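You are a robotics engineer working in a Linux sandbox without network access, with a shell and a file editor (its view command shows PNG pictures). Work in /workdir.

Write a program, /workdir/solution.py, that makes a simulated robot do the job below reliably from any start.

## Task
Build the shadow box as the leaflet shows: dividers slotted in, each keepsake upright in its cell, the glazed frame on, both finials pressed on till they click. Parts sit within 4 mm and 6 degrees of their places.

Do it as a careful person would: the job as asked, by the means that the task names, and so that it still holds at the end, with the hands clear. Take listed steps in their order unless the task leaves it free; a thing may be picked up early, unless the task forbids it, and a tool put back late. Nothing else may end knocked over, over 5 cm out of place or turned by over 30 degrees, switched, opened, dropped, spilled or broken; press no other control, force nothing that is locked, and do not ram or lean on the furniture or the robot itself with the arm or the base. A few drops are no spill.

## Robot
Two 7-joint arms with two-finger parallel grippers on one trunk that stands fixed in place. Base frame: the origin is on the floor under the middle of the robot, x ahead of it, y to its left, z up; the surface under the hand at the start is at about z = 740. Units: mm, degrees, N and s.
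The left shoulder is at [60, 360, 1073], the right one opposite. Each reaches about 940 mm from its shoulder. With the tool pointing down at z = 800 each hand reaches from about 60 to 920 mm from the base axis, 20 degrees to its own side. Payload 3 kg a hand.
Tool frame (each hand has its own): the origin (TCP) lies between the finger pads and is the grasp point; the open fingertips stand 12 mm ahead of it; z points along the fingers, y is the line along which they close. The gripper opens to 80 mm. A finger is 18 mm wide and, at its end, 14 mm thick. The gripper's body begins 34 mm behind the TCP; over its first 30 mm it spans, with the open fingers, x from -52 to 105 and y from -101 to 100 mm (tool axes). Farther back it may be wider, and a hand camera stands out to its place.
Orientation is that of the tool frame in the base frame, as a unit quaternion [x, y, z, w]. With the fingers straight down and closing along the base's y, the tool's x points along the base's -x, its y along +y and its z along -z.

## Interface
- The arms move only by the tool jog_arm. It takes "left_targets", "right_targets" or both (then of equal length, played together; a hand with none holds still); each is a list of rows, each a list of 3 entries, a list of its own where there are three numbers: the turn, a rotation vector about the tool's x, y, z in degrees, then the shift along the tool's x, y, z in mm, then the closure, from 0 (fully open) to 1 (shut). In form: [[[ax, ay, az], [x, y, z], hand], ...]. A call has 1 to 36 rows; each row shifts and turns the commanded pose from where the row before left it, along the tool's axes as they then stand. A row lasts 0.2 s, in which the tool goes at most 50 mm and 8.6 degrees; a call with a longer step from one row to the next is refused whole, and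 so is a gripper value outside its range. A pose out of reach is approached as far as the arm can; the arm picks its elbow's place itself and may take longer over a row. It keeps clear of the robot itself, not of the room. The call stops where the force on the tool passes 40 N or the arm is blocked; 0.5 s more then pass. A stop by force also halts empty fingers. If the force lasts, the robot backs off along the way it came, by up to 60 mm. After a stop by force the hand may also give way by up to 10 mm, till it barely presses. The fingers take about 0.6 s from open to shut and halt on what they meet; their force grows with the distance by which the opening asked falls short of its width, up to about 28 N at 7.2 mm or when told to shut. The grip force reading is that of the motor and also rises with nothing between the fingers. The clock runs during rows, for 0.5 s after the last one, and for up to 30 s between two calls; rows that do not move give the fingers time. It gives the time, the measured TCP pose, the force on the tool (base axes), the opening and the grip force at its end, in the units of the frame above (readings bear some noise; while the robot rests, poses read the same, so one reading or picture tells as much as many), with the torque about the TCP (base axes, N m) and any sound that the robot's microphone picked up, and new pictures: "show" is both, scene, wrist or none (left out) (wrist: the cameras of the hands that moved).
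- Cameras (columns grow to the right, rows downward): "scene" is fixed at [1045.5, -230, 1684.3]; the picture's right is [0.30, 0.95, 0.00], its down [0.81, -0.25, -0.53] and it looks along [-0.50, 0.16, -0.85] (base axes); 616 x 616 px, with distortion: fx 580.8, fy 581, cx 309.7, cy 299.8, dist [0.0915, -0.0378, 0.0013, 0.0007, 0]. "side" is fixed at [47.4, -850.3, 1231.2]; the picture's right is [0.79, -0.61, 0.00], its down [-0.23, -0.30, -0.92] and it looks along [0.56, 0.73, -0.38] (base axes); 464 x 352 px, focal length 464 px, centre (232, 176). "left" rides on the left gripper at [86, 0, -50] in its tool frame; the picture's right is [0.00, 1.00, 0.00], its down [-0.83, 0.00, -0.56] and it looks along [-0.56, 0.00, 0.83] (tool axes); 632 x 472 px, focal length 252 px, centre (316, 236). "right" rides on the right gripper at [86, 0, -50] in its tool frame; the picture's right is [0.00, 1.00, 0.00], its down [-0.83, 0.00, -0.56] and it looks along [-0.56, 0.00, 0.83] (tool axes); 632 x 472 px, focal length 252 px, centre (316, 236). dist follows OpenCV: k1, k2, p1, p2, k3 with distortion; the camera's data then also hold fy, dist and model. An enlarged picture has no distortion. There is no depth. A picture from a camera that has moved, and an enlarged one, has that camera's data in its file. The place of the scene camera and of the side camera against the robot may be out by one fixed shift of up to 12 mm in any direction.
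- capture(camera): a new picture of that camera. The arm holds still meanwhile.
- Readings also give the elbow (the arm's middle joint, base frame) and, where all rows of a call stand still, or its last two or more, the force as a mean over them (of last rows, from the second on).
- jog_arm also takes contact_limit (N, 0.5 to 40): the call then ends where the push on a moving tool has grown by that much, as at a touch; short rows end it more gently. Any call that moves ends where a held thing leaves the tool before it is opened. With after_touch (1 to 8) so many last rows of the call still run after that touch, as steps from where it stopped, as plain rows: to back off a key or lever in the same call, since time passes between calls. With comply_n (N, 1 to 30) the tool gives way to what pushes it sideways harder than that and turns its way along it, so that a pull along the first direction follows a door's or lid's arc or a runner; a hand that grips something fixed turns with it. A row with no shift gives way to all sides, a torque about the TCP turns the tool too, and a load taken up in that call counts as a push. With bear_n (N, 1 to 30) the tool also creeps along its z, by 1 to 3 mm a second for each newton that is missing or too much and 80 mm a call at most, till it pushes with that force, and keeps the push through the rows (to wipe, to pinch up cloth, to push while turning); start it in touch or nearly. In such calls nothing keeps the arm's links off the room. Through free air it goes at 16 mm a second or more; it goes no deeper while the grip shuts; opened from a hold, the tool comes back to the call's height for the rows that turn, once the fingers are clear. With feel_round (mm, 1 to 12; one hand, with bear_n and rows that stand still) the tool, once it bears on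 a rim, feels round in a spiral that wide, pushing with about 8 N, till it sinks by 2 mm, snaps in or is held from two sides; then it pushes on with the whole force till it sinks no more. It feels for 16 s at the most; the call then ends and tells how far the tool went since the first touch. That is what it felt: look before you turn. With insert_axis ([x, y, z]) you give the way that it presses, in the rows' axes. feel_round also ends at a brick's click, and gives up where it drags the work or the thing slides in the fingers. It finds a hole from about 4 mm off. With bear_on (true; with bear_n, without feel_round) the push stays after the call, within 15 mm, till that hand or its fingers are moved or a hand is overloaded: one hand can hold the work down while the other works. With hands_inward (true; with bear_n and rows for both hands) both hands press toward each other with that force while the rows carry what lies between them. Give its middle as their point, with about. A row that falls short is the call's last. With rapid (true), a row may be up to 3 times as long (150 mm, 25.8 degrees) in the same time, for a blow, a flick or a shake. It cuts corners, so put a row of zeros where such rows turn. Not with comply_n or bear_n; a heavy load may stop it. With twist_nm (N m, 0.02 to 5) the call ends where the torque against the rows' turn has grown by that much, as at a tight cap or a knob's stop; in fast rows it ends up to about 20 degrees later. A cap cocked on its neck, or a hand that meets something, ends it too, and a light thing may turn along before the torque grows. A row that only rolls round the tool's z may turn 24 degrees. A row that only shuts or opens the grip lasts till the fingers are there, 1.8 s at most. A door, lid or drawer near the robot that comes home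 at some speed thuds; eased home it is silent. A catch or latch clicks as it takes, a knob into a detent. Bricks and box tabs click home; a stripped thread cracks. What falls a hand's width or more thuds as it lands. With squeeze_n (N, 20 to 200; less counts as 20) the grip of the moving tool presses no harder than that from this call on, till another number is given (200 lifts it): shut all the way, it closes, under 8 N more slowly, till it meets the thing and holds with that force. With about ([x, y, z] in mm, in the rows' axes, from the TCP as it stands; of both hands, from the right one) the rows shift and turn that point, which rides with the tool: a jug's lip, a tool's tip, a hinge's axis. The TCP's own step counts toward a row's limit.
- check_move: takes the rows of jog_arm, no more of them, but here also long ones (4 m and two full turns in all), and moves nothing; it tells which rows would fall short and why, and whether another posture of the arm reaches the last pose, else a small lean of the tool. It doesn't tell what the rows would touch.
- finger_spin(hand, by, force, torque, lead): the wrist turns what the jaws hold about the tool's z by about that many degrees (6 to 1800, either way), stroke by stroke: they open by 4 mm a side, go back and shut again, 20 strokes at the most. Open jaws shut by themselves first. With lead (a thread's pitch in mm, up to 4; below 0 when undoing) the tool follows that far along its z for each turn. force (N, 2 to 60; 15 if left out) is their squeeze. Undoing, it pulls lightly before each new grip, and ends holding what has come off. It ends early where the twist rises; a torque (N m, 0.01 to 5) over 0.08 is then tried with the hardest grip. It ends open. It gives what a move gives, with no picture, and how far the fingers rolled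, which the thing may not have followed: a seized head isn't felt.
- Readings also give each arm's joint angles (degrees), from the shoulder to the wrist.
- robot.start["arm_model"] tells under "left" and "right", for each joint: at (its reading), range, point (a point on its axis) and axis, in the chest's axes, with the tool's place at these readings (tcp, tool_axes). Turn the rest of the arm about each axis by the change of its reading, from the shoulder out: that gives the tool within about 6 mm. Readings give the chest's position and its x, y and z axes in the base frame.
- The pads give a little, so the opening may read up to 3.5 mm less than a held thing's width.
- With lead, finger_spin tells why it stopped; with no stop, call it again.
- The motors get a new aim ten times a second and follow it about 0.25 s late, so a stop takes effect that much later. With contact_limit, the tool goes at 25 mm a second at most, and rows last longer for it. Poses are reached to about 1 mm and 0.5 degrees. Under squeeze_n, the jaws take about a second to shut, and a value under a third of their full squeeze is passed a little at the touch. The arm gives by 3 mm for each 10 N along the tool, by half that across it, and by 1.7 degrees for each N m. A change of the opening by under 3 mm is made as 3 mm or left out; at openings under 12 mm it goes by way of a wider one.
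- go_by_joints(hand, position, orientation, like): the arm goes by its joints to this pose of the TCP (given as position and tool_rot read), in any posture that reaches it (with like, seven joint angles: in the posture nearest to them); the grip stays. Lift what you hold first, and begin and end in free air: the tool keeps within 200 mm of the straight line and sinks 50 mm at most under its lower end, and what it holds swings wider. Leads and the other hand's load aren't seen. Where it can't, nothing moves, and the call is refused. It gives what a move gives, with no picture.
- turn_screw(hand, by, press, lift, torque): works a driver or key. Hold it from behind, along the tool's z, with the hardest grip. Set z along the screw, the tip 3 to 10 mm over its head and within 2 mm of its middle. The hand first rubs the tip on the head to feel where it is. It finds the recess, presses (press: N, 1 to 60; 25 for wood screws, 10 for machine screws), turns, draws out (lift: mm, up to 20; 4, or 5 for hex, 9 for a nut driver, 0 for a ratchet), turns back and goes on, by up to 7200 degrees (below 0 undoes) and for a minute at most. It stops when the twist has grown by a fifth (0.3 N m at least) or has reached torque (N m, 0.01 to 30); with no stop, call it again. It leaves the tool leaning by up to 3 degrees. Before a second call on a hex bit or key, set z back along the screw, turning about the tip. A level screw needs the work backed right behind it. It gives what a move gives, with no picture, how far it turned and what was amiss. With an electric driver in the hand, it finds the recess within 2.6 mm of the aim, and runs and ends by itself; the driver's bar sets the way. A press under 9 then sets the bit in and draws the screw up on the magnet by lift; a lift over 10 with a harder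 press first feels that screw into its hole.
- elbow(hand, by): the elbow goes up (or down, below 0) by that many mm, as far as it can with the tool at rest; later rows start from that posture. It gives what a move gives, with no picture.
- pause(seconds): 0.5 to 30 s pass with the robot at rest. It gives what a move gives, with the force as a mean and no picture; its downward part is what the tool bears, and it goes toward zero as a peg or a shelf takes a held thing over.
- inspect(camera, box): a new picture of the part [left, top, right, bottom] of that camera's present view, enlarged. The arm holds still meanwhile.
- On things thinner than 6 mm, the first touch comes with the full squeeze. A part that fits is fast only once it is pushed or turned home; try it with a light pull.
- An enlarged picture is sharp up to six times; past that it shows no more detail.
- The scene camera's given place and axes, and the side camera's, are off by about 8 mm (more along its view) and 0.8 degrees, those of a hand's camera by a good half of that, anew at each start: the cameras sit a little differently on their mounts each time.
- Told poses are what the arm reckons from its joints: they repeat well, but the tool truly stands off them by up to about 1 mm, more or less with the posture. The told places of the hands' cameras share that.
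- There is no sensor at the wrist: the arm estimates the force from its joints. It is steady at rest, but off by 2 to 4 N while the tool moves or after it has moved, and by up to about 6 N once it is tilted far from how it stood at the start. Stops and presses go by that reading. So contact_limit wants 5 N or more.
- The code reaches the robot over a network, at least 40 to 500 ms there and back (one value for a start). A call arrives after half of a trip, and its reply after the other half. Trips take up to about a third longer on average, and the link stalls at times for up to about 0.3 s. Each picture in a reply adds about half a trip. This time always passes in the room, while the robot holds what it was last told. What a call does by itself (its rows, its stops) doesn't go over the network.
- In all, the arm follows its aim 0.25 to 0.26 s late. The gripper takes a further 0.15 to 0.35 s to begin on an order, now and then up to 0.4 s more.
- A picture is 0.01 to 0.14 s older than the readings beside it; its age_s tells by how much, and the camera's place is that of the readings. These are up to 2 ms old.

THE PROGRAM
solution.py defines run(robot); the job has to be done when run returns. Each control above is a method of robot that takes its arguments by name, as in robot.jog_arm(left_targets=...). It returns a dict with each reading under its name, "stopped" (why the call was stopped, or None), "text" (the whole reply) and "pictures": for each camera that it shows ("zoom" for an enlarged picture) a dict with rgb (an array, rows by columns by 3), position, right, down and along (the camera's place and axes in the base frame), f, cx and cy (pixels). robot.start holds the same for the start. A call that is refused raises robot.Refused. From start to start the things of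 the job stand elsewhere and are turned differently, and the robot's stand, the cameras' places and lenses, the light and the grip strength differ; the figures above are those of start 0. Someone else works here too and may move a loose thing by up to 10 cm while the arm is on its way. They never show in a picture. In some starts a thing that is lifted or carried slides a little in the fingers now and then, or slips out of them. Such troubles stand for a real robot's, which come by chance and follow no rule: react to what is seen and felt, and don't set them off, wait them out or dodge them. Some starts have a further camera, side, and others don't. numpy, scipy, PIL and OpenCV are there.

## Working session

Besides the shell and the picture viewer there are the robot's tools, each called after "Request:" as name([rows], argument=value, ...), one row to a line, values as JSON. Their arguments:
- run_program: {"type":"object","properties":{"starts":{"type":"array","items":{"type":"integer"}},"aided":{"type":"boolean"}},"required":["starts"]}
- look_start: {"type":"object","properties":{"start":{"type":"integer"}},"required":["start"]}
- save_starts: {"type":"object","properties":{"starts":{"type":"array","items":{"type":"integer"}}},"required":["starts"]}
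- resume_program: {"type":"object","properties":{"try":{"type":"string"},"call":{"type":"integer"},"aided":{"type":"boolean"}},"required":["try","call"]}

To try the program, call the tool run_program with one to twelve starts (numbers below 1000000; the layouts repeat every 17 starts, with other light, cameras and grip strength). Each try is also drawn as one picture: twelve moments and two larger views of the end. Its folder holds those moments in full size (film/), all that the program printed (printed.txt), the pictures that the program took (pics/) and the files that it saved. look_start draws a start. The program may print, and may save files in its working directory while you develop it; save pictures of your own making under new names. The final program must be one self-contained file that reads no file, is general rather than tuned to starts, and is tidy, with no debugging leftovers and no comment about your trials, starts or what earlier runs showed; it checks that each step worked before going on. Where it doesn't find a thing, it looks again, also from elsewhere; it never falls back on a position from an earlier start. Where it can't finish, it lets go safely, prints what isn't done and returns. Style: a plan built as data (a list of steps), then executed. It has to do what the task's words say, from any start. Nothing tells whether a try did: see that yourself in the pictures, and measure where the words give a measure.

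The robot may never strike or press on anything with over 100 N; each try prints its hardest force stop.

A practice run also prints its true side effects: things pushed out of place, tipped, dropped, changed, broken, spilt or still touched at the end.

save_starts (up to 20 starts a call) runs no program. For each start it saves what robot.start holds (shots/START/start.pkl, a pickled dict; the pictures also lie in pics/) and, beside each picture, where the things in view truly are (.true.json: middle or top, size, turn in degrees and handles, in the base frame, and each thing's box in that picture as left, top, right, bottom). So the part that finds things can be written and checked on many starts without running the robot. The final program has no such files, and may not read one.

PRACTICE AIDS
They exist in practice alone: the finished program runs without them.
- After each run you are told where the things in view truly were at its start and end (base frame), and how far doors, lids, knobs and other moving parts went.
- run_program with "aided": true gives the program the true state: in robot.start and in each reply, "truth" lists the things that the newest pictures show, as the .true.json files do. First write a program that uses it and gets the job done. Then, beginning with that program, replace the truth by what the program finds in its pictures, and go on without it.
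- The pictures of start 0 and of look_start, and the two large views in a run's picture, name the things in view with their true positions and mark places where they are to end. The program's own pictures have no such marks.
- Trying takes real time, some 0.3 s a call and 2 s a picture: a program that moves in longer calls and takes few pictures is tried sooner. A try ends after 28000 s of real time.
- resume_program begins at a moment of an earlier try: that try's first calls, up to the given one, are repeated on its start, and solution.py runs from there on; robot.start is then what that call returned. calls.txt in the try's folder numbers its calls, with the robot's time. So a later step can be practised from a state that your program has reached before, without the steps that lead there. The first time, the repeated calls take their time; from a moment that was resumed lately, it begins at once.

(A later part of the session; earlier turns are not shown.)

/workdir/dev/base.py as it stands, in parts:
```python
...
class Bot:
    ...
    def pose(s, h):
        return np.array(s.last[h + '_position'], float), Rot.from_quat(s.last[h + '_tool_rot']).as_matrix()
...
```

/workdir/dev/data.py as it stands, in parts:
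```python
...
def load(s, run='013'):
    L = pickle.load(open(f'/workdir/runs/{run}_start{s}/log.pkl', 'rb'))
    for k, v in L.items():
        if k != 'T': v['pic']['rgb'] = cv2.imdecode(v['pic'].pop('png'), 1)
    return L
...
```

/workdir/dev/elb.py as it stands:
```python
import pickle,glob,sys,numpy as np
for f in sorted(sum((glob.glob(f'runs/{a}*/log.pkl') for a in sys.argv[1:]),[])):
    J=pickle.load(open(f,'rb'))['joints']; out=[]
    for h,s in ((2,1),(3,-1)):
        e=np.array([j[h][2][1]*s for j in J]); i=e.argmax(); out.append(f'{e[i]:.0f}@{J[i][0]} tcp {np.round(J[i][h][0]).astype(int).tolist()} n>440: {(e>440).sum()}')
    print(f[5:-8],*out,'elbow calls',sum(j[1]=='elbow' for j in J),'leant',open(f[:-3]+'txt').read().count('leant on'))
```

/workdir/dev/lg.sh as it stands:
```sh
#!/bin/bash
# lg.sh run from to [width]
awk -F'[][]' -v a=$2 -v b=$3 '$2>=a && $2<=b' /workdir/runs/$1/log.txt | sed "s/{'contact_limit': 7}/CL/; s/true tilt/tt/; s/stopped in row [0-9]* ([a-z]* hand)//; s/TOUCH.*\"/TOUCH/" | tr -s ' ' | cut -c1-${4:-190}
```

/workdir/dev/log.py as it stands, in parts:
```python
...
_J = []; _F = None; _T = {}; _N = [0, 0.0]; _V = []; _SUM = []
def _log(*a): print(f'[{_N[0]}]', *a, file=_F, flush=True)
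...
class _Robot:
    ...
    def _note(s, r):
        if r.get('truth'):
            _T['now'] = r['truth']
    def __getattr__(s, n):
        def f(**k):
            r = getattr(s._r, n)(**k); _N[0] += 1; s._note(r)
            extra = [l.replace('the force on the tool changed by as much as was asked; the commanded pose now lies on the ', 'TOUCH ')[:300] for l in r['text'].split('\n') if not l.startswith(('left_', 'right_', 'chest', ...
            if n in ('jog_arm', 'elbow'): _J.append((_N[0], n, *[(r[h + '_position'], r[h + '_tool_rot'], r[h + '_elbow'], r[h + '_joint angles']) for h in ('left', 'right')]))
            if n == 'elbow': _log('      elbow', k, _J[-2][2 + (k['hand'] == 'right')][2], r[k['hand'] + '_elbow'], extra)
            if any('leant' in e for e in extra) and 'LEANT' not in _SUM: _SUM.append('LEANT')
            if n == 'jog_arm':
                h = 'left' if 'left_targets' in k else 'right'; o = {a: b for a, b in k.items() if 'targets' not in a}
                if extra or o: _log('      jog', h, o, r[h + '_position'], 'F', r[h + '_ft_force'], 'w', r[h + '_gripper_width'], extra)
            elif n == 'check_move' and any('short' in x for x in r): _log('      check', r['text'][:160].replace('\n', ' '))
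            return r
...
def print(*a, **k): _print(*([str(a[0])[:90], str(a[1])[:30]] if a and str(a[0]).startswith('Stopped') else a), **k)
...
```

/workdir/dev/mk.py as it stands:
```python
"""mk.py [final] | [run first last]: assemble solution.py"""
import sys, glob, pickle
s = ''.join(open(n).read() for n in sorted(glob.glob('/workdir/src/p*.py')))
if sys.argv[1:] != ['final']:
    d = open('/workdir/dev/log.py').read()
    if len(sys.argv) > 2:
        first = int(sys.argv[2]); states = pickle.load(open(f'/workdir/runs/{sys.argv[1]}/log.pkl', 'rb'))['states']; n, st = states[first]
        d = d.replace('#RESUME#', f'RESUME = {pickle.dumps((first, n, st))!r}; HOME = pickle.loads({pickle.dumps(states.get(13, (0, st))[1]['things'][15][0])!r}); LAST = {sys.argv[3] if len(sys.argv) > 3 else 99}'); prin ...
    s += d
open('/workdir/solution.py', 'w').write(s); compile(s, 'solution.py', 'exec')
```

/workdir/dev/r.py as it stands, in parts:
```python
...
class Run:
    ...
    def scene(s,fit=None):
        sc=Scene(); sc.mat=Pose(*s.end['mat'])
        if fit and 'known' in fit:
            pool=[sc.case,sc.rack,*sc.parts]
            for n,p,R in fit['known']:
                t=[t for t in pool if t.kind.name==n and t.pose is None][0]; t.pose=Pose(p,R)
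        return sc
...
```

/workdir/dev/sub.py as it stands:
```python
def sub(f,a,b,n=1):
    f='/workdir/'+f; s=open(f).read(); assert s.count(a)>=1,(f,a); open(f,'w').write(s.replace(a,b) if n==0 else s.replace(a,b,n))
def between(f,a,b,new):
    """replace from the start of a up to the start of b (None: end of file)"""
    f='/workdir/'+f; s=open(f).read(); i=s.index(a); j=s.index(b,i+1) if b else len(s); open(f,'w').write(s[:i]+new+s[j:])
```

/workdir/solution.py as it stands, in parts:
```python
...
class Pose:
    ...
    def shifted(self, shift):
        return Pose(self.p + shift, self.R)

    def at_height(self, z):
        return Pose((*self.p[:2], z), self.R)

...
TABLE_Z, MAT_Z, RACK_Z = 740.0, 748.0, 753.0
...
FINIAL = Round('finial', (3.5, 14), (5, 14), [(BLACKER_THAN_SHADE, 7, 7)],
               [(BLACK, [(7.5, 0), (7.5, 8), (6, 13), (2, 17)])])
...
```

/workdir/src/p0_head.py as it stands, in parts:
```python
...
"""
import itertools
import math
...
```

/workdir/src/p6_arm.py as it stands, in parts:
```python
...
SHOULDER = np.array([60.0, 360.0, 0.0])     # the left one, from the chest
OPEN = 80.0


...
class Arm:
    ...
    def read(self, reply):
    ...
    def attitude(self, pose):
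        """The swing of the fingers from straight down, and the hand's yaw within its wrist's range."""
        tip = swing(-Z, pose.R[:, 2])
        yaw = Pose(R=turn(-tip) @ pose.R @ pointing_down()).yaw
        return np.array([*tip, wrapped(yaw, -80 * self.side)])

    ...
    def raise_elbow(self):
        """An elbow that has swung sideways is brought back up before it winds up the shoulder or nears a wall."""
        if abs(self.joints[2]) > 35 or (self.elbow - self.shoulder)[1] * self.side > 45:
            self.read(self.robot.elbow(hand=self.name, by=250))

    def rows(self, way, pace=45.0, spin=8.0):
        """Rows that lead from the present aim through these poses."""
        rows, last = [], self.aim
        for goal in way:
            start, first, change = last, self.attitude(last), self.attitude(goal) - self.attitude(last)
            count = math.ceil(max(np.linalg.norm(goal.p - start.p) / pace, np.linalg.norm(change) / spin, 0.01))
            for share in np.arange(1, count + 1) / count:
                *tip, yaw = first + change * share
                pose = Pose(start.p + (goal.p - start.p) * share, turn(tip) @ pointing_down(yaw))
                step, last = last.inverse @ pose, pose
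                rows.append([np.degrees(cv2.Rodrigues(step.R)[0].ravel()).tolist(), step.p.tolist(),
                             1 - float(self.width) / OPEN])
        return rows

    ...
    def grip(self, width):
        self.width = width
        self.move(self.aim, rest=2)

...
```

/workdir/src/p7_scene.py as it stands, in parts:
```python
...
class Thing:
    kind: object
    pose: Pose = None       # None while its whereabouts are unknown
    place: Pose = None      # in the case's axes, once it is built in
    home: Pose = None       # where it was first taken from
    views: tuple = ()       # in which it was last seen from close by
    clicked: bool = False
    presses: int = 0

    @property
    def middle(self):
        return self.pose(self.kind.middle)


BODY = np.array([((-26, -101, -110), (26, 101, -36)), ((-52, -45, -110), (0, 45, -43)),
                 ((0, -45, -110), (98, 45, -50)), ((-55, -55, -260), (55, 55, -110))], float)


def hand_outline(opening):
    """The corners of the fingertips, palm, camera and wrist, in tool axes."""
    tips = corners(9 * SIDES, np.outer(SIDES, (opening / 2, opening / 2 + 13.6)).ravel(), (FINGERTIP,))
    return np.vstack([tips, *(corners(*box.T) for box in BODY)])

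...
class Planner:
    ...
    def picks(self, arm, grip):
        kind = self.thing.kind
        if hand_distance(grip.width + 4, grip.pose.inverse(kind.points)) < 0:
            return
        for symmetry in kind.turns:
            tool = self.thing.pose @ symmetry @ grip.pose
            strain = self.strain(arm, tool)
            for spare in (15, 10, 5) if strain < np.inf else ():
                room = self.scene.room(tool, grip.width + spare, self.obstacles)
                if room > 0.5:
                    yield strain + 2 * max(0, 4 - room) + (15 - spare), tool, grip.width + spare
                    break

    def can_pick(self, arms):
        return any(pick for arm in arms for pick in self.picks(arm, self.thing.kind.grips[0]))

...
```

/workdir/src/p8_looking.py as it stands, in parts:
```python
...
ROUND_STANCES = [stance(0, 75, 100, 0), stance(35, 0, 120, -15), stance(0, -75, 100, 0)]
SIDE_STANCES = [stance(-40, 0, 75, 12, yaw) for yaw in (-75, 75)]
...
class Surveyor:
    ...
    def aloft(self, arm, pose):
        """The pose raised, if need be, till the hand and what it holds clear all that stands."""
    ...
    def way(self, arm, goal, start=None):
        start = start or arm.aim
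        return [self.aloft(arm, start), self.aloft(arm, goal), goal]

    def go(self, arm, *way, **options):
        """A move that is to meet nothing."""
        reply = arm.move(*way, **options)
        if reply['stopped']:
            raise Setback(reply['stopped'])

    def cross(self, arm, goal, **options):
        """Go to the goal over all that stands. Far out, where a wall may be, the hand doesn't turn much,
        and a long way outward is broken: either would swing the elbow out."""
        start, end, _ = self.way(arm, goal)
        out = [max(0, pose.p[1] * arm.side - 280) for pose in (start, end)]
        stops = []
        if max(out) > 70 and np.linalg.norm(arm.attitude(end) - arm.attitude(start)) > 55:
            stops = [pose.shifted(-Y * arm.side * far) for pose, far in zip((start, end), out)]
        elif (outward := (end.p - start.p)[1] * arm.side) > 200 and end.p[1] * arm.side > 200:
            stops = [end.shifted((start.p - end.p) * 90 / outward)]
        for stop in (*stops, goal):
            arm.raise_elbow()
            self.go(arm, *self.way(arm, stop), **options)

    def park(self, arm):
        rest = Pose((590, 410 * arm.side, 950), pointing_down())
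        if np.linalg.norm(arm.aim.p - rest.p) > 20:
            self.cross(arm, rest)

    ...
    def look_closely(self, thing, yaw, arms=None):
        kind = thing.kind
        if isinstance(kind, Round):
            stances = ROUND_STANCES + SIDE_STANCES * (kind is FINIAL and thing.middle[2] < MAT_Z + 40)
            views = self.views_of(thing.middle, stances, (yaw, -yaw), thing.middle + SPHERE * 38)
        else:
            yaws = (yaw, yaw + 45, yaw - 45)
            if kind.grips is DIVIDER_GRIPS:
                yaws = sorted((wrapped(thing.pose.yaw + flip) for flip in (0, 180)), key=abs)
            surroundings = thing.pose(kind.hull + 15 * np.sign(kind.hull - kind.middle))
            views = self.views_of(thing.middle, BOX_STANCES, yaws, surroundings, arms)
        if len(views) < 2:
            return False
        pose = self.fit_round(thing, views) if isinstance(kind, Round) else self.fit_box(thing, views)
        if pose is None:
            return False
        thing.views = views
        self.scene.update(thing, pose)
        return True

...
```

```bash
cd /workdir && python - <<'E'
import pickle,numpy as np,glob
# survey of postures: over all runs 025, when is |j1| large?
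for f in sorted(glob.glob('runs/025*/log.pkl')):
    J=pickle.load(open(f,'rb'))['joints']; out=[]
    for h in (2,3):
        q=np.array([j[h][3] for j in J])
        out.append(f'j1 {q[:,0].min():.0f}..{q[:,0].max():.0f} j2 {q[:,1].min():.0f}..{q[:,1].max():.0f} j3 {q[:,2].min():.0f}..{q[:,2].max():.0f} n|j1|>90 {(abs(q[:,0])>90).sum()}')
    print(f[5:-8],*out,sep=' | ')
J=pickle.load(open('runs/033_start150/log.pkl','rb'))['joints']
last=None
for j in J:
    p,r,e,q=j[2]
    if last is None or np.abs(np.array(q)-last).max()>12: print(j[0],j[1][:3],np.round(p).astype(int).tolist(),np.round(e).astype(int).tolist(),np.round(q).astype(int).tolist()); last=np.array(q)
E
python - <<'E'
import pickle
s=pickle.load(open(sorted(__import__('glob').glob('/workdir/shots/*/start.pkl'))[0],'rb'))
import json
print(s['arm_model']['left'])
E
```

```text
025_start136 | j1 -27..92 j2 -29..65 j3 -45..46 n|j1|>90 6 | j1 -26..39 j2 -27..57 j3 -16..51 n|j1|>90 0
025_start137 | j1 -27..164 j2 -84..67 j3 -160..42 n|j1|>90 217 | j1 -22..128 j2 -26..60 j3 -133..35 n|j1|>90 47
025_start138 | j1 -30..106 j2 -30..54 j3 -69..43 n|j1|>90 16 | j1 -16..33 j2 -26..57 j3 -10..34 n|j1|>90 0
025_start139 | j1 -20..47 j2 -27..66 j3 -22..38 n|j1|>90 0 | j1 -32..23 j2 -27..58 j3 -8..38 n|j1|>90 0
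025_start140 | j1 -30..47 j2 -28..50 j3 -24..53 n|j1|>90 0 | j1 -49..27 j2 -28..35 j3 -6..56 n|j1|>90 0
025_start141 | j1 -50..116 j2 -47..48 j3 -42..60 n|j1|>90 8 | j1 -163..34 j2 -46..52 j3 -9..159 n|j1|>90 234
025_start142 | j1 -34..53 j2 -30..45 j3 -29..53 n|j1|>90 0 | j1 -10..59 j2 -28..42 j3 -25..26 n|j1|>90 0
025_start143 | j1 -60..89 j2 -30..62 j3 -41..84 n|j1|>90 0 | j1 -16..26 j2 -26..41 j3 -8..31 n|j1|>90 0
025_start144 | j1 -27..98 j2 -28..60 j3 -50..44 n|j1|>90 4 | j1 -45..36 j2 -28..60 j3 -10..55 n|j1|>90 0
025_start147 | j1 -33..34 j2 -28..53 j3 -5..48 n|j1|>90 0 | j1 -22..164 j2 -71..69 j3 -152..38 n|j1|>90 48
025_start149 | j1 -23..84 j2 -31..69 j3 -35..36 n|j1|>90 0 | j1 -27..50 j2 -29..65 j3 -33..50 n|j1|>90 0
025_start150 | j1 -32..145 j2 -28..51 j3 -135..53 n|j1|>90 182 | j1 -10..37 j2 -26..43 j3 -11..29 n|j1|>90 0
673 jog [431, 401, 1000] [23, 219, 1365] [129, 35, -134, 154, 30, 56, -29]
676 elb [430, 401, 1000] [6, 309, 1391] [156, 26, -162, 156, 10, 50, -14]
677 jog [522, 77, 952] [256, 385, 1333] [151, -28, -117, 116, -19, 65, 44]
680 jog [520, -71, 953] [379, 367, 1144] [164, -77, -90, 92, -62, 93, 76]
685 jog [460, 80, 952] [303, 555, 1170] [126, -73, -86, 131, -61, 75, 119]
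687 elb [459, 80, 952] [155, 342, 1385] [135, -6, -103, 136, 11, 47, 68]
688 jog [565, -26, 952] [306, 358, 1287] [164, -40, -121, 103, -22, 58, 94]
691 jog [585, 320, 951] [186, 486, 1347] [108, -27, -102, 129, -35, 51, 29]
692 elb [585, 320, 951] [178, 412, 1373] [122, -13, -117, 130, -16, 45, 16]
761 elb [590, 410, 950] [175, 403, 1375] [133, -9, -138, 129, -9, 44, 1]
762 jog [547, 73, 797] [337, 416, 1236] [154, -51, -124, 118, -62, 47, 69]
768 elb [544, 66, 823] [309, 373, 1284] [163, -39, -132, 121, -46, 41, 61]
769 jog [521, 77, 930] [285, 418, 1302] [146, -39, -110, 116, -30, 66, 52]
771 elb [522, 77, 930] [249, 357, 1339] [161, -24, -129, 117, -13, 60, 39]
772 jog [521, -71, 930] [380, 367, 1140] [164, -77, -93, 93, -63, 90, 75]
776 jog [544, 143, 866] [312, 555, 1145] [127, -76, -96, 125, -81, 77, 71]
778 elb [544, 142, 867] [247, 372, 1341] [158, -23, -135, 130, -28, 36, 44]
779 jog [580, 68, 886] [323, 385, 1266] [160, -44, -124, 104, -31, 66, 48]
782 jog [544, -7, 867] [330, 372, 1256] [162, -48, -119, 111, -52, 54, 69]
788 jog [546, 66, 792] [343, 418, 1226] [154, -53, -123, 117, -64, 48, 71]
792 elb [545, 66, 823] [312, 379, 1280] [161, -40, -131, 120, -48, 42, 62]
793 jog [460, 80, 930] [210, 408, 1359] [131, -23, -100, 137, -11, 43, 84]
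796 jog [565, -26, 930] [317, 362, 1274] [164, -43, -121, 104, -26, 56, 95]
800 jog [546, 142, 866] [273, 438, 1308] [141, -36, -118, 128, -47, 44, 56]
802 elb [546, 142, 866] [243, 360, 1343] [163, -22, -141, 130, -24, 35, 40]
803 jog [581, 68, 886] [318, 374, 1273] [162, -42, -128, 104, -27, 64, 45]
806 jog [546, -8, 867] [330, 370, 1257] [163, -47, -120, 111, -52, 54, 68]
819 elb [544, 66, 824] [310, 375, 1283] [162, -39, -132, 120, -46, 41, 61]
820 jog [524, 77, 931] [287, 420, 1300] [146, -39, -110, 116, -31, 66, 52]
822 elb [523, 77, 931] [250, 359, 1338] [160, -25, -128, 117, -13, 60, 40]
823 jog [525, -69, 931] [381, 368, 1131] [164, -79, -91, 92, -65, 92, 76]
827 jog [546, 147, 867] [311, 558, 1141] [127, -76, -95, 125, -82, 78, 71]
829 elb [546, 146, 867] [250, 382, 1338] [155, -24, -132, 130, -31, 37, 46]
830 jog [582, 72, 887] [326, 395, 1260] [157, -46, -122, 104, -33, 67, 49]
833 jog [548, -4, 867] [324, 364, 1266] [164, -45, -122, 112, -49, 52, 68]
837 jog [548, 75, 798] [337, 421, 1235] [154, -52, -123, 118, -62, 48, 70]
845 elb [544, 65, 825] [311, 376, 1282] [162, -40, -131, 120, -46, 42, 61]
846 jog [460, 79, 930] [221, 424, 1350] [130, -27, -99, 136, -17, 45, 88]
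848 elb [460, 79, 930] [187, 367, 1374] [138, -14, -107, 136, 2, 43, 75]
849 jog [566, -27, 930] [317, 361, 1274] [164, -43, -121, 104, -26, 56, 95]
853 jog [546, 142, 867] [273, 436, 1309] [142, -35, -118, 128, -47, 44, 56]
855 elb [546, 142, 866] [252, 381, 1336] [156, -25, -133, 130, -31, 37, 45]
856 jog [581, 67, 887] [327, 392, 1258] [158, -47, -122, 103, -34, 67, 49]
859 jog [546, -8, 867] [326, 363, 1263] [164, -46, -122, 111, -50, 53, 68]
863 jog [523, 77, 930] [299, 438, 1281] [144, -45, -106, 115, -36, 69, 56]
865 elb [523, 76, 930] [251, 359, 1338] [161, -25, -128, 117, -13, 61, 40]
866 jog [524, -70, 931] [380, 368, 1138] [164, -78, -92, 92, -63, 90, 75]
871 jog [558, 178, 942] [296, 570, 1158] [123, -76, -86, 121, -71, 87, 63]
874 elb [558, 178, 942] [208, 385, 1363] [143, -17, -122, 126, -16, 50, 30]
875 jog [577, 320, 946] [174, 397, 1377] [126, -10, -122, 132, -12, 44, 13]
1062 jog [546, 71, 797] [338, 417, 1234] [154, -51, -124, 118, -62, 48, 70]
1071 elb [545, 66, 824] [310, 375, 1282] [162, -39, -132, 120, -46, 41, 61]
1072 jog [522, 77, 930] [287, 419, 1300] [146, -39, -110, 116, -30, 66, 52]
1074 elb [522, 77, 930] [256, 367, 1334] [158, -27, -125, 117, -15, 61, 42]
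1075 jog [522, -71, 930] [380, 368, 1137] [164, -78, -92, 93, -63, 90, 76]
1079 jog [544, 142, 866] [312, 556, 1140] [127, -76, -95, 125, -82, 78, 71]
1081 elb [544, 143, 866] [250, 381, 1337] [155, -24, -132, 130, -30, 37, 45]
1082 jog [580, 68, 887] [327, 393, 1259] [158, -46, -122, 104, -33, 67, 49]
1085 jog [545, -7, 867] [325, 364, 1263] [164, -46, -122, 111, -50, 52, 68]
1089 jog [547, 69, 798] [340, 420, 1230] [154, -52, -122, 118, -63, 48, 70]
1099 elb [544, 66, 824] [312, 379, 1280] [161, -40, -130, 120, -47, 42, 62]
1100 jog [460, 79, 930] [224, 429, 1347] [130, -28, -99, 136, -18, 45, 89]
1102 elb [460, 80, 930] [187, 367, 1374] [138, -14, -107, 136, 2, 43, 75]
1103 jog [566, -26, 930] [317, 361, 1275] [164, -43, -121, 104, -25, 56, 95]
1107 jog [546, 142, 866] [273, 437, 1308] [141, -35, -118, 128, -47, 44, 56]
1109 elb [546, 142, 867] [252, 383, 1336] [155, -25, -132, 130, -31, 37, 45]
1110 jog [582, 68, 887] [327, 392, 1259] [158, -46, -122, 103, -34, 67, 49]
1113 jog [547, -7, 867] [327, 365, 1261] [164, -46, -122, 111, -50, 53, 68]
1117 jog [523, 77, 930] [300, 439, 1280] [143, -45, -106, 115, -37, 69, 55]
1119 elb [524, 77, 930] [254, 361, 1336] [160, -26, -128, 116, -14, 61, 40]
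1120 jog [524, -70, 931] [384, 369, 1116] [164, -83, -88, 92, -68, 94, 77]
1123 jog [560, 185, 941] [300, 575, 1125] [123, -82, -84, 120, -76, 93, 64]
1126 elb [560, 185, 941] [195, 351, 1370] [163, -11, -143, 127, -6, 49, 23]
1127 jog [578, 321, 946] [174, 387, 1378] [133, -8, -129, 132, -9, 43, 11]
{'at': [5.35, 9.23, 2.8, 118.38, -0.55, 52.41, 8.54], 'range': [[-164.0, 164.0], [-99.0, 99.0], [-164.0, 164.0], [6.0, 174.0], [-164.0, 164.0], [-33.0, 179.0], [-209.0, 119.0]], 'point': [[60.0, 360.0, 0.0], [60.0, 360.0, 0.0], [110.5, 355.3, 311.9], [191.1, 343.7, 298.7], [541.9, 292.4, 129.8], [541.9, 292.4, 129.8], [628.9, 279.4, 22.7]], 'axis': [[0.0, 0.0, -1.0], [0.0932, 0.9956, 0.0], [-0.1597, 0.0149, -0.9871], [0.1411, 0.99, -0.0078], [-0.7837, 0.1165, 0.6102], [0.1469, 0.9892, -0.0002], [0.0002, 0.0002, 1.0]], 'slides': [False, False, False, False, False, False, False], 'tcp': [628.9, 279.4, -77.3], 'tool_axes': [[-1.0, -0.0016, 0.0002], [-0.0016, 1.0, -0.0002], [-0.0002, -0.0002, -1.0]]}
```

```bash
cd /workdir && cat > dev/t_unwind.py <<'E'
import pickle,glob,numpy as np,cv2
s=pickle.load(open(sorted(glob.glob('/workdir/shots/*/start.pkl'))[0],'rb'))
def R(v): return cv2.Rodrigues(np.radians(np.array(v,float)))[0]
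def fk(h,q):
    m=s['arm_model'][h]; M=np.eye(3); t=np.zeros(3); pts=[]
    for i in range(7):
        p=np.array(m['point'][i]); pts.append(M@p+t)
        r=R(np.array(m['axis'][i])*(q[i]-m['at'][i])); t=t+M@(p-r@p); M=M@r
    pts.append(M@np.array(m['tcp'])+t)
    return np.array(pts)+(0,0,1073), M@np.array(m['tool_axes'])[2]
for f in sorted(glob.glob('runs/025*/log.pkl')):
    J=pickle.load(open(f,'rb'))['joints']
    for h,k,sd in (('left',2,1),('right',3,-1)):
        prev=False; n=0
        for j in J:
            p,r,e,q=j[k]; now=abs(q[0])>80
            if now and (not prev or (j[1]=='elbow' and n<3)) and n<6:
                n+=1
                q0=np.array(s['arm_model'][h]['at']); P=np.array([fk(h,np.array(q)*(1-u)+q0*u)[0] for u in np.linspace(0,1,21)])
                print(f[9:-8],h[0],j[0],j[1][:3],np.round(p).astype(int).tolist(),np.round(q).astype(int).tolist(),'elbow y',int(e[1]*sd),'max',int((P[:,3,1]*sd).max()),'tcp y',int((P[:,7,1]*sd).min()),int((P[:,7,1]*sd).max()),'sink',int(P[0,7,2]-P[:,7,2].min()))
            prev=now
E
python dev/t_unwind.py
```

```text
start136 l 574 jog [412, 45, 787] [91, 32, -44, 149, -16, -8, 70] elbow y 141 max 343 tcp y 45 279 sink 0
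start137 l 283 jog [465, 317, 861] [97, 30, -82, 151, 54, 38, -32] elbow y 183 max 343 tcp y 257 316 sink 30
start137 l 291 jog [495, 305, 843] [82, 27, -68, 146, 49, 34, -64] elbow y 200 max 343 tcp y 253 304 sink 10
start137 l 324 jog [516, 144, 856] [94, 38, -66, 133, 54, 44, -11] elbow y 136 max 343 tcp y 143 279 sink 26
start137 l 337 jog [478, 160, 778] [88, 41, -54, 137, 67, 36, -20] elbow y 117 max 343 tcp y 155 279 sink 8
start137 l 366 jog [439, 5, 861] [110, 37, -65, 130, 51, 45, 9] elbow y 128 max 343 tcp y 4 279 sink 24
start137 l 378 jog [440, -70, 794] [100, 49, -52, 117, 58, 45, 12] elbow y 80 max 343 tcp y -69 279 sink 6
start137 r 640 jog [368, -136, 776] [121, 48, -55, 150, 115, 17, -36] elbow y 96 max 350 tcp y 77 308 sink 38
start137 r 664 jog [529, 138, 860] [91, 58, -58, 91, 54, 62, 19] elbow y 67 max 350 tcp y -138 308 sink 8
start137 r 668 jog [529, -12, 862] [96, 48, -64, 116, 55, 54, 2] elbow y 95 max 350 tcp y 11 308 sink 24
start137 r 677 jog [511, 34, 930] [94, 39, -57, 105, 23, 64, -62] elbow y 123 max 350 tcp y -34 308 sink 18
start137 r 688 jog [495, -3, 827] [85, 36, -45, 122, 42, 38, -78] elbow y 133 max 350 tcp y 2 308 sink 0
start137 r 703 jog [453, 93, 857] [104, 47, -60, 113, 53, 53, 16] elbow y 90 max 350 tcp y -92 308 sink 16
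start138 l 463 jog [362, 9, 780] [98, 33, -49, 144, -60, -3, 118] elbow y 135 max 343 tcp y 9 279 sink 0
start138 l 554 jog [361, 140, 787] [106, 45, -69, 159, -58, -29, 108] elbow y 104 max 343 tcp y 140 279 sink 17
start141 l 481 jog [265, -150, 780] [102, 35, -30, 127, -44, 20, 118] elbow y 117 max 343 tcp y -150 279 sink 0
start141 r 1938 jog [579, -450, 948] [-129, -28, 115, 118, 24, 67, -27] elbow y 267 max 356 tcp y 308 449 sink 0
start141 r 1947 elb [417, -310, 977] [-146, 28, 152, 159, -18, 47, 21] elbow y 439 max 467 tcp y 283 311 sink 74
start141 r 1964 elb [433, -400, 999] [-162, 27, 156, 155, -14, 50, 4] elbow y 416 max 468 tcp y 308 400 sink 84
start143 l 337 jog [361, 60, 787] [89, 24, -40, 155, -19, -5, 71] elbow y 174 max 343 tcp y 59 279 sink 0
start144 l 334 jog [411, 29, 786] [98, 37, -50, 147, -24, -10, 83] elbow y 119 max 343 tcp y 28 279 sink 2
start147 r 332 jog [370, -268, 834] [132, 57, -58, 165, 95, 11, 20] elbow y 99 max 350 tcp y 130 308 sink 125
start147 r 341 jog [573, -124, 931] [81, 42, -67, 108, 43, 76, -5] elbow y 141 max 350 tcp y 122 308 sink 32
start147 r 356 elb [382, -273, 787] [158, -15, -152, 153, 18, 36, -155] elbow y 380 max 399 tcp y 263 308 sink 0
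start149 l 336 jog [462, -134, 786] [84, 44, -32, 116, -15, 11, 77] elbow y 98 max 343 tcp y -134 279 sink 0
start150 l 345 jog [262, 45, 787] [124, 30, -42, 161, 41, -7, 45] elbow y 156 max 343 tcp y 20 279 sink 13
start150 l 374 jog [364, 143, 859] [104, -8, -73, 161, -20, 23, 49] elbow y 360 max 359 tcp y 143 279 sink 0
start150 l 386 jog [366, 67, 790] [99, 26, -46, 146, 53, 23, 6] elbow y 160 max 343 tcp y 63 279 sink 0
start150 l 411 jog [490, 11, 866] [92, 32, -53, 124, 39, 43, 13] elbow y 145 max 343 tcp y 11 279 sink 6
start150 l 415 jog [489, -138, 864] [90, 46, -47, 100, 41, 53, 25] elbow y 95 max 343 tcp y -138 279 sink 3
start150 l 430 jog [289, -57, 786] [113, 33, -45, 136, 53, 29, 24] elbow y 132 max 343 tcp y -56 279 sink 0
```

```bash
cd /workdir && python - <<'E'
import sys; sys.path.insert(0,'dev')
from sub import *
sub('src/p8_looking.py',"""            stances = ROUND_STANCES + SIDE_STANCES * (kind is FINIAL and thing.middle[2] < MAT_Z + 40)
""","""            loose_finial = kind is FINIAL and thing.middle[2] < MAT_Z + 40
            stances = ROUND_STANCES + SIDE_STANCES if loose_finial else ROUND_STANCES
""")
between('src/p8_looking.py','    def cross(self','    def park(self','''    def stops(self, arm, goal):
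        """Where to halt on the way. Far out, where a wall may be, the hand doesn't turn much,
        and a long way outward is broken: either would swing the elbow out."""
        start, end, _ = self.way(arm, goal)
        out = [max(0, pose.p[1] * arm.side - 280) for pose in (start, end)]
        if max(out) > 70 and np.linalg.norm(arm.attitude(end) - arm.attitude(start)) > 55:
            return [pose.shifted(-Y * arm.side * far) for pose, far in zip((start, end), out)]
        outward = (end.p - start.p)[1] * arm.side
        if outward > 200 and end.p[1] * arm.side > 200:
            return [end.shifted((start.p - end.p) * 90 / outward)]
        return []

    def cross(self, arm, goal, **options):
        """Go to the goal over all that stands."""
        arm.raise_elbow()
        if arm.wound_up and not arm.load:
            self.go(arm, self.aloft(arm, arm.aim), arm.aim.at_height(980))
            arm.unwind()
        for stop in self.stops(arm, goal):
            self.go(arm, *self.way(arm, stop), **options)
            arm.raise_elbow()
        self.go(arm, *self.way(arm, goal), **options)

''')
sub('src/p6_arm.py','''    def rows(self''','''    @property
    def wound_up(self):
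        """Whether the shoulder has turned half round, so that every move swings the elbow far out."""
        return abs(self.joints[2]) > 90

    def unwind(self):
        """Go by the joints from high over the table to a plain posture, if there is a way."""
        with contextlib.suppress(self.robot.Refused):
            self.read(self.robot.go_by_joints(hand=self.name, position=[600, 300 * self.side, 1000],
                                              orientation=[0, 1, 0, 0], like=PLAIN_POSTURE))
        self.aim = self.measured

    def rows(self''')
sub('src/p6_arm.py','OPEN = 80.0\n','PLAIN_POSTURE = [0, 5, 0, 120, 0, 55, 0]\nOPEN = 80.0\n')
sub('src/p0_head.py','import itertools','import contextlib\nimport itertools')
between('src/p7_scene.py','''            for spare in (15, 10, 5)''','    def can_pick','''            options = []
            for spare in (15, 10, 7, 5) if strain < np.inf else ():
                room = self.scene.room(tool, grip.width + spare, self.obstacles)
                if room > 0.5:
                    options.append((strain + 10 / min(room, 5) + 30 / spare - 4, grip.width + spare))
                if not -5 < room < 4:
                    break
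            if options:
                cost, opening = min(options)
                yield cost, tool, opening

''')
sub('dev/log.py',"if n in ('jog_arm', 'elbow'):","if n == 'go_by_joints': _log('      UNWIND', _J[-1][2 + (k['hand'] == 'right')][3], r[k['hand'] + '_joint angles'], r[k['hand'] + '_position'], extra); _SUM.append('U')\n            if n in ('jog_arm', 'elbow', 'go_by_joints'):")
sub('dev/log.py',"r = getattr(s._r, n)(**k); _N[0] += 1; s._note(r)","""try: r = getattr(s._r, n)(**k)
            except s.Refused as e: _log('      REFUSED', n, str(e)[:300]); _SUM.append('REFUSED'); _N[0] += 1; raise
            _N[0] += 1; s._note(r)""")
E
python dev/mk.py 025_start150 13; echo 'def HOOK(s): s.amend()' >> solution.py; grep -n 'STEP' runs/025_start150/log.txt | tail -5
```

```text
resume at call 635
279:[548] STEP 11 china knob at (0, -58) in the case
298:[593] STEP 12 cog at (-66, -58) in the case
319:[635] STEP 13 glazed frame at (0, 0) in the case
341:[672] STEP 14 finial at (103, 0) in the case
363:[720] STEP 15 finial at (-103, 0) in the case
```

```bash
cd /workdir && python dev/mk.py 025_start150 14; echo 'def HOOK(s): s.amend()' >> solution.py; tail -3 solution.py | cut -c1-200
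```

```text
resume at call 672
        pickle.dump(dict(views=_V, joints=_J, fits=_FITS, states=_STATES, end=_state(_T['b'])), open('log.pkl', 'wb'))
        print(f'{time.time() - t0:.0f}s cpu {time.process_time():.0f}s n {_N[0]}', '; '.join(_SUM)[:330])
def HOOK(s): s.amend()
```

Request:
resume_program(try="025_start150", call=672, aided=true)

```text
start 150: the program ran to its end; ended at 1951 s after 415 calls; force stops 0; side effects: none; picture: runs/034_start150/film.png
truly, at the start (base frame, mm): shadow box case middle [499.0, 0.0, 774.0], turned -90.0 degrees; long teal divider middle [494.0, 270.0, 766.0], turned -90.0 degrees; short yellow divider middle [562.0, 270.0, 766.0], turned -90.0 degrees; long teal divider middle [528.0, 270.0, 766.0], turned -90.0 degrees; short yellow divider middle [596.0, 270.0, 766.0], turned -90.0 degrees; red cotton reel middle [275.0, 45.0, 757.0], turned -97.0 degrees; white watch face middle [297.0, 174.0, 753.0], turned -135.0 degrees; tiny green ink bottle middle [345.0, 394.0, 760.0], turned -46.0 degrees; orange toadstool middle [573.0, 144.0, 761.0], turned -66.0 degrees; pink cast rose middle [289.0, -57.0, 757.0], turned -141.0 degrees; blue thimble middle [365.0, 66.0, 759.0], turned 123.0 degrees; gold cog middle [350.0, 256.0, 754.0], turned -130.0 degrees; purple china knob middle [423.0, 236.0, 759.0], turned -9.0 degrees; small brown nest middle [361.0, 177.0, 760.0], turned 180.0 degrees; glazed gold frame middle [510.0, -275.0, 754.0], turned -90.0 degrees; black finial middle [373.0, -228.0, 756.0], turned 16.0 degrees
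truly, at the end (base frame, mm): shadow box case middle [497.0, 1.0, 774.0], turned -90.0 degrees; long teal divider middle [458.0, 1.0, 767.0], turned -90.0 degrees; short yellow divider middle [488.0, -32.0, 767.0], turned 0.0 degrees; long teal divider middle [516.0, 0.0, 767.0], turned -90.0 degrees; short yellow divider middle [487.0, 34.0, 767.0], turned 0.0 degrees; red cotton reel middle [547.0, 69.0, 766.0], turned -100.0 degrees; white watch face middle [545.0, 1.0, 759.0], turned -136.0 degrees; tiny green ink bottle middle [544.0, -64.0, 766.0], turned -47.0 degrees; orange toadstool middle [488.0, 67.0, 767.0], turned -67.0 degrees; pink cast rose middle [488.0, 1.0, 763.0], turned -105.0 degrees; blue thimble middle [488.0, -63.0, 765.0], turned 159.0 degrees; gold cog middle [429.0, 67.0, 760.0], turned -130.0 degrees; purple china knob middle [429.0, 2.0, 765.0], turned -46.0 degrees; small brown nest middle [429.0, -64.0, 766.0], turned 180.0 degrees; glazed gold frame middle [487.0, 1.0, 788.0], turned -90.0 degrees; black finial middle [488.0, -102.0, 803.0], turned 14.0 degrees
802s cpu 35s n 1084 FINAL cotton[ 1.5  2.  -0.5]t0; U; 726:slide; 754:slide; 774:slide; 795:slide; 816:slide; 837:slide; 856:slide; 933:redo glazed
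```

```bash
cd /workdir && dev/lg.sh 034_start150 672 1100 170 | grep -v -E 'edges|align|elbow|round|examined|jog' | head -90; python dev/elb.py 034
```

```text
[678] UNWIND [154.5, 24.3, -159.8, 156.9, 11.4, 46.8, -14.8] [14.4, 3.9, -8.1, 124.9, 0.6, 51.2, 6.1] [599.6, 299.6, 999.5] []
[682] shift_of ink bottle [0.7 3.8]
[682] shift_of watch face [0.8 5.2]
[682] shift_of cotton reel [1.7 4. ]
[682] shift_of thimble [0.7 1.5]
[682] shift_of rose [-0.1 -0.3]
[682] shift_of toadstool [-0.2 -0.3]
[682] shift_of nest [-0.1 1.1]
[682] shift_of china knob [-0.6 0.3]
[682] shift_of cog [-0.6 -0.5]
[682] STEP 13 take off the glazed frame at (275.0, 21.0)
[690] transfer right cost 5.7 open 30.6 drop 0 grip [ 0. 91. 16.8] pick [396.7 2.8 798.8] [ 0. 0. -0. 89.8] put [ 417. -272.7 764.8] [ 0. 0. -0. 90.]
[701] picked w 15.7 short [-0.3 0. -0.3]
[719] STEP 5 stand in the watch face at (0, 58)
[726] misplacement [5.8 1. ]
[726] SLIDE watch face [-2. -5.4 1. ]
[747] misplacement [1.1 0.5]
[747] STEP 6 stand in the cotton reel at (-66, 58)
[754] misplacement [5.1 0.1]
[754] SLIDE cotton reel [-2.1 -4.6 0.1]
[774] misplacement [4.5 0.3]
[774] SLIDE cotton reel [-1.7 -4.2 0.3]
[795] misplacement [3.8 0.1]
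[795] SLIDE cotton reel [-1.6 -3.5 -0.1]
[816] misplacement [3.6 0.3]
[816] SLIDE cotton reel [-1.6 -3.2 0.3]
[837] misplacement [3.5 0.3]
[837] SLIDE cotton reel [-1.8 -3. 0.3]
[856] misplacement [3.2 0.8]
[856] SLIDE cotton reel [-1.9 -2.6 0.8]
[877] misplacement [2.4 0.4]
[882] shift_of ink bottle [0.8 4.6]
[882] shift_of watch face [-0.9 0. ]
[882] shift_of cotton reel [1.6 2.2]
[882] shift_of thimble [0.8 2. ]
[882] shift_of rose [0. 0.5]
[882] shift_of toadstool [-0.2 0.8]
[882] shift_of nest [-0.2 1.4]
[882] shift_of china knob [-0.3 1. ]
[882] shift_of cog [-0.6 -0.4]
[882] STEP 4 stand in the ink bottle at (66, 58)
[889] misplacement [4.4 0. ]
[897] transfer right cost 5.9 open 20.5 drop 0 grip [ 0. 0. 29.5] pick [546.2 -60.6 783.5] [0. 0. 0. 0.] put [545.4 -65. 783.5] [-0. 0. 0. -0.2]
[903] shift_of ink bottle [-0.9 0.4]
[906] picked w 13.6 short [-0.1 0. 0.6]
[928] misplacement [1.5 0.4]
[933] shift_of ink bottle [-0.7 1.1]
[933] shift_of watch face [-0.9 -0.2]
[933] shift_of cotton reel [1.6 2.2]
[933] shift_of thimble [0.8 1.9]
[933] shift_of rose [0.2 0.2]
[933] shift_of toadstool [-0.3 0.5]
[933] shift_of nest [-0.2 1.4]
[933] shift_of china knob [-0.5 0.8]
[933] shift_of cog [-0.8 -0.2]
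[933] STEP 13 lay on the glazed frame at (0, 0)
[938] misplacement [275.8 34. ]
[944] transfer right cost 3.7 open 30.6 drop 0 grip [ 0. 91. 16.8] pick [ 416.6 -273. 764.8] [ 0. -0. 0. 89.9] put [395.8 1.8 798.8] [ 0. -0. 0. 90.]
[954] picked w 15.7 short [ 0. 0. -0.4]
[967] misplacement [1. 0.]
[972] shift_of ink bottle [0.2 1.5]
[972] shift_of watch face [-0.3 0.5]
[972] shift_of cotton reel [2. 2.5]
[972] shift_of thimble [1.7 2.1]
[972] shift_of rose [0.9 0.7]
[972] shift_of toadstool [0.2 0.6]
[972] shift_of nest [0.9 1.8]
[972] shift_of china knob [0.1 0.8]
[972] shift_of cog [-0.1 0.1]
[972] STEP 14 press on the finial at (103, 0)
[981] settle 4 [ 372.3 -226.9 748. ] yaw 0.0 tilt 0.0 up ratio 0.997
[981] misplacement [168.9 46.5]
[987] transfer right cost 0.9 open 29 drop 0 grip [ 0. 0. 15.5] pick [ 372.3 -226.9 763.5] [0. 0. 0. 0.] put [ 485.8 -101.7 810. ] [ 0. -0. 0. -0.3]
[993] shift_of finial [-0.1 -0.1]
[996] picked w 13.3 short [ 0.2 0. -0.2]
[1017] settle 3 [ 486.8 -101. 795.5] yaw 0.0 tilt 0.0 up ratio 1.001
[1017] misplacement [1.2 1. ]
[1022] STEP 15 press on the finial at (-103, 0)
[1033] settle 4 [ 314.3 -303.7 748. ] yaw 0.0 tilt 0.0 up ratio 0.996
[1033] misplacement [442.9 46.3]
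[1039] transfer right cost 12.4 open 29 drop 0 grip [ 2.5 0. 16.5] pick [ 316.7 -303.6 764.7] [ 0. 16. -0. 0.] put [489.3 104.3 811. ] [ 0.1 16. -0. -0.3]
[1043] shift_of finial [-0.2 -0.1]
[1046] picked w 14.0 short [ 0.5 0. -0.2]
[1068] settle 3 [487.7 104.9 795.7] yaw 0.0 tilt 0.0 up ratio 1.001
[1068] misplacement [1.2 1.1]
[1084] FINAL long divider [-0.5 -1. -0.5] 0
[1084] FINAL long divider [-0.5 0. -0.5] 0
[1084] FINAL short divider [ 0.5 0. -0.5] 0
[1084] FINAL short divider [-0.5 0. -0.5] 0
[1084] FINAL ink bottle [-1.5 1. -0.5] 0
034_start150 368@947 tcp [589, 411, 949] n>440: 0 383@1028 tcp [342, -371, 856] n>440: 0 elbow calls 1 leant 0
```

```bash
cd /workdir && python dev/mk.py
```

```text
(no output)
```

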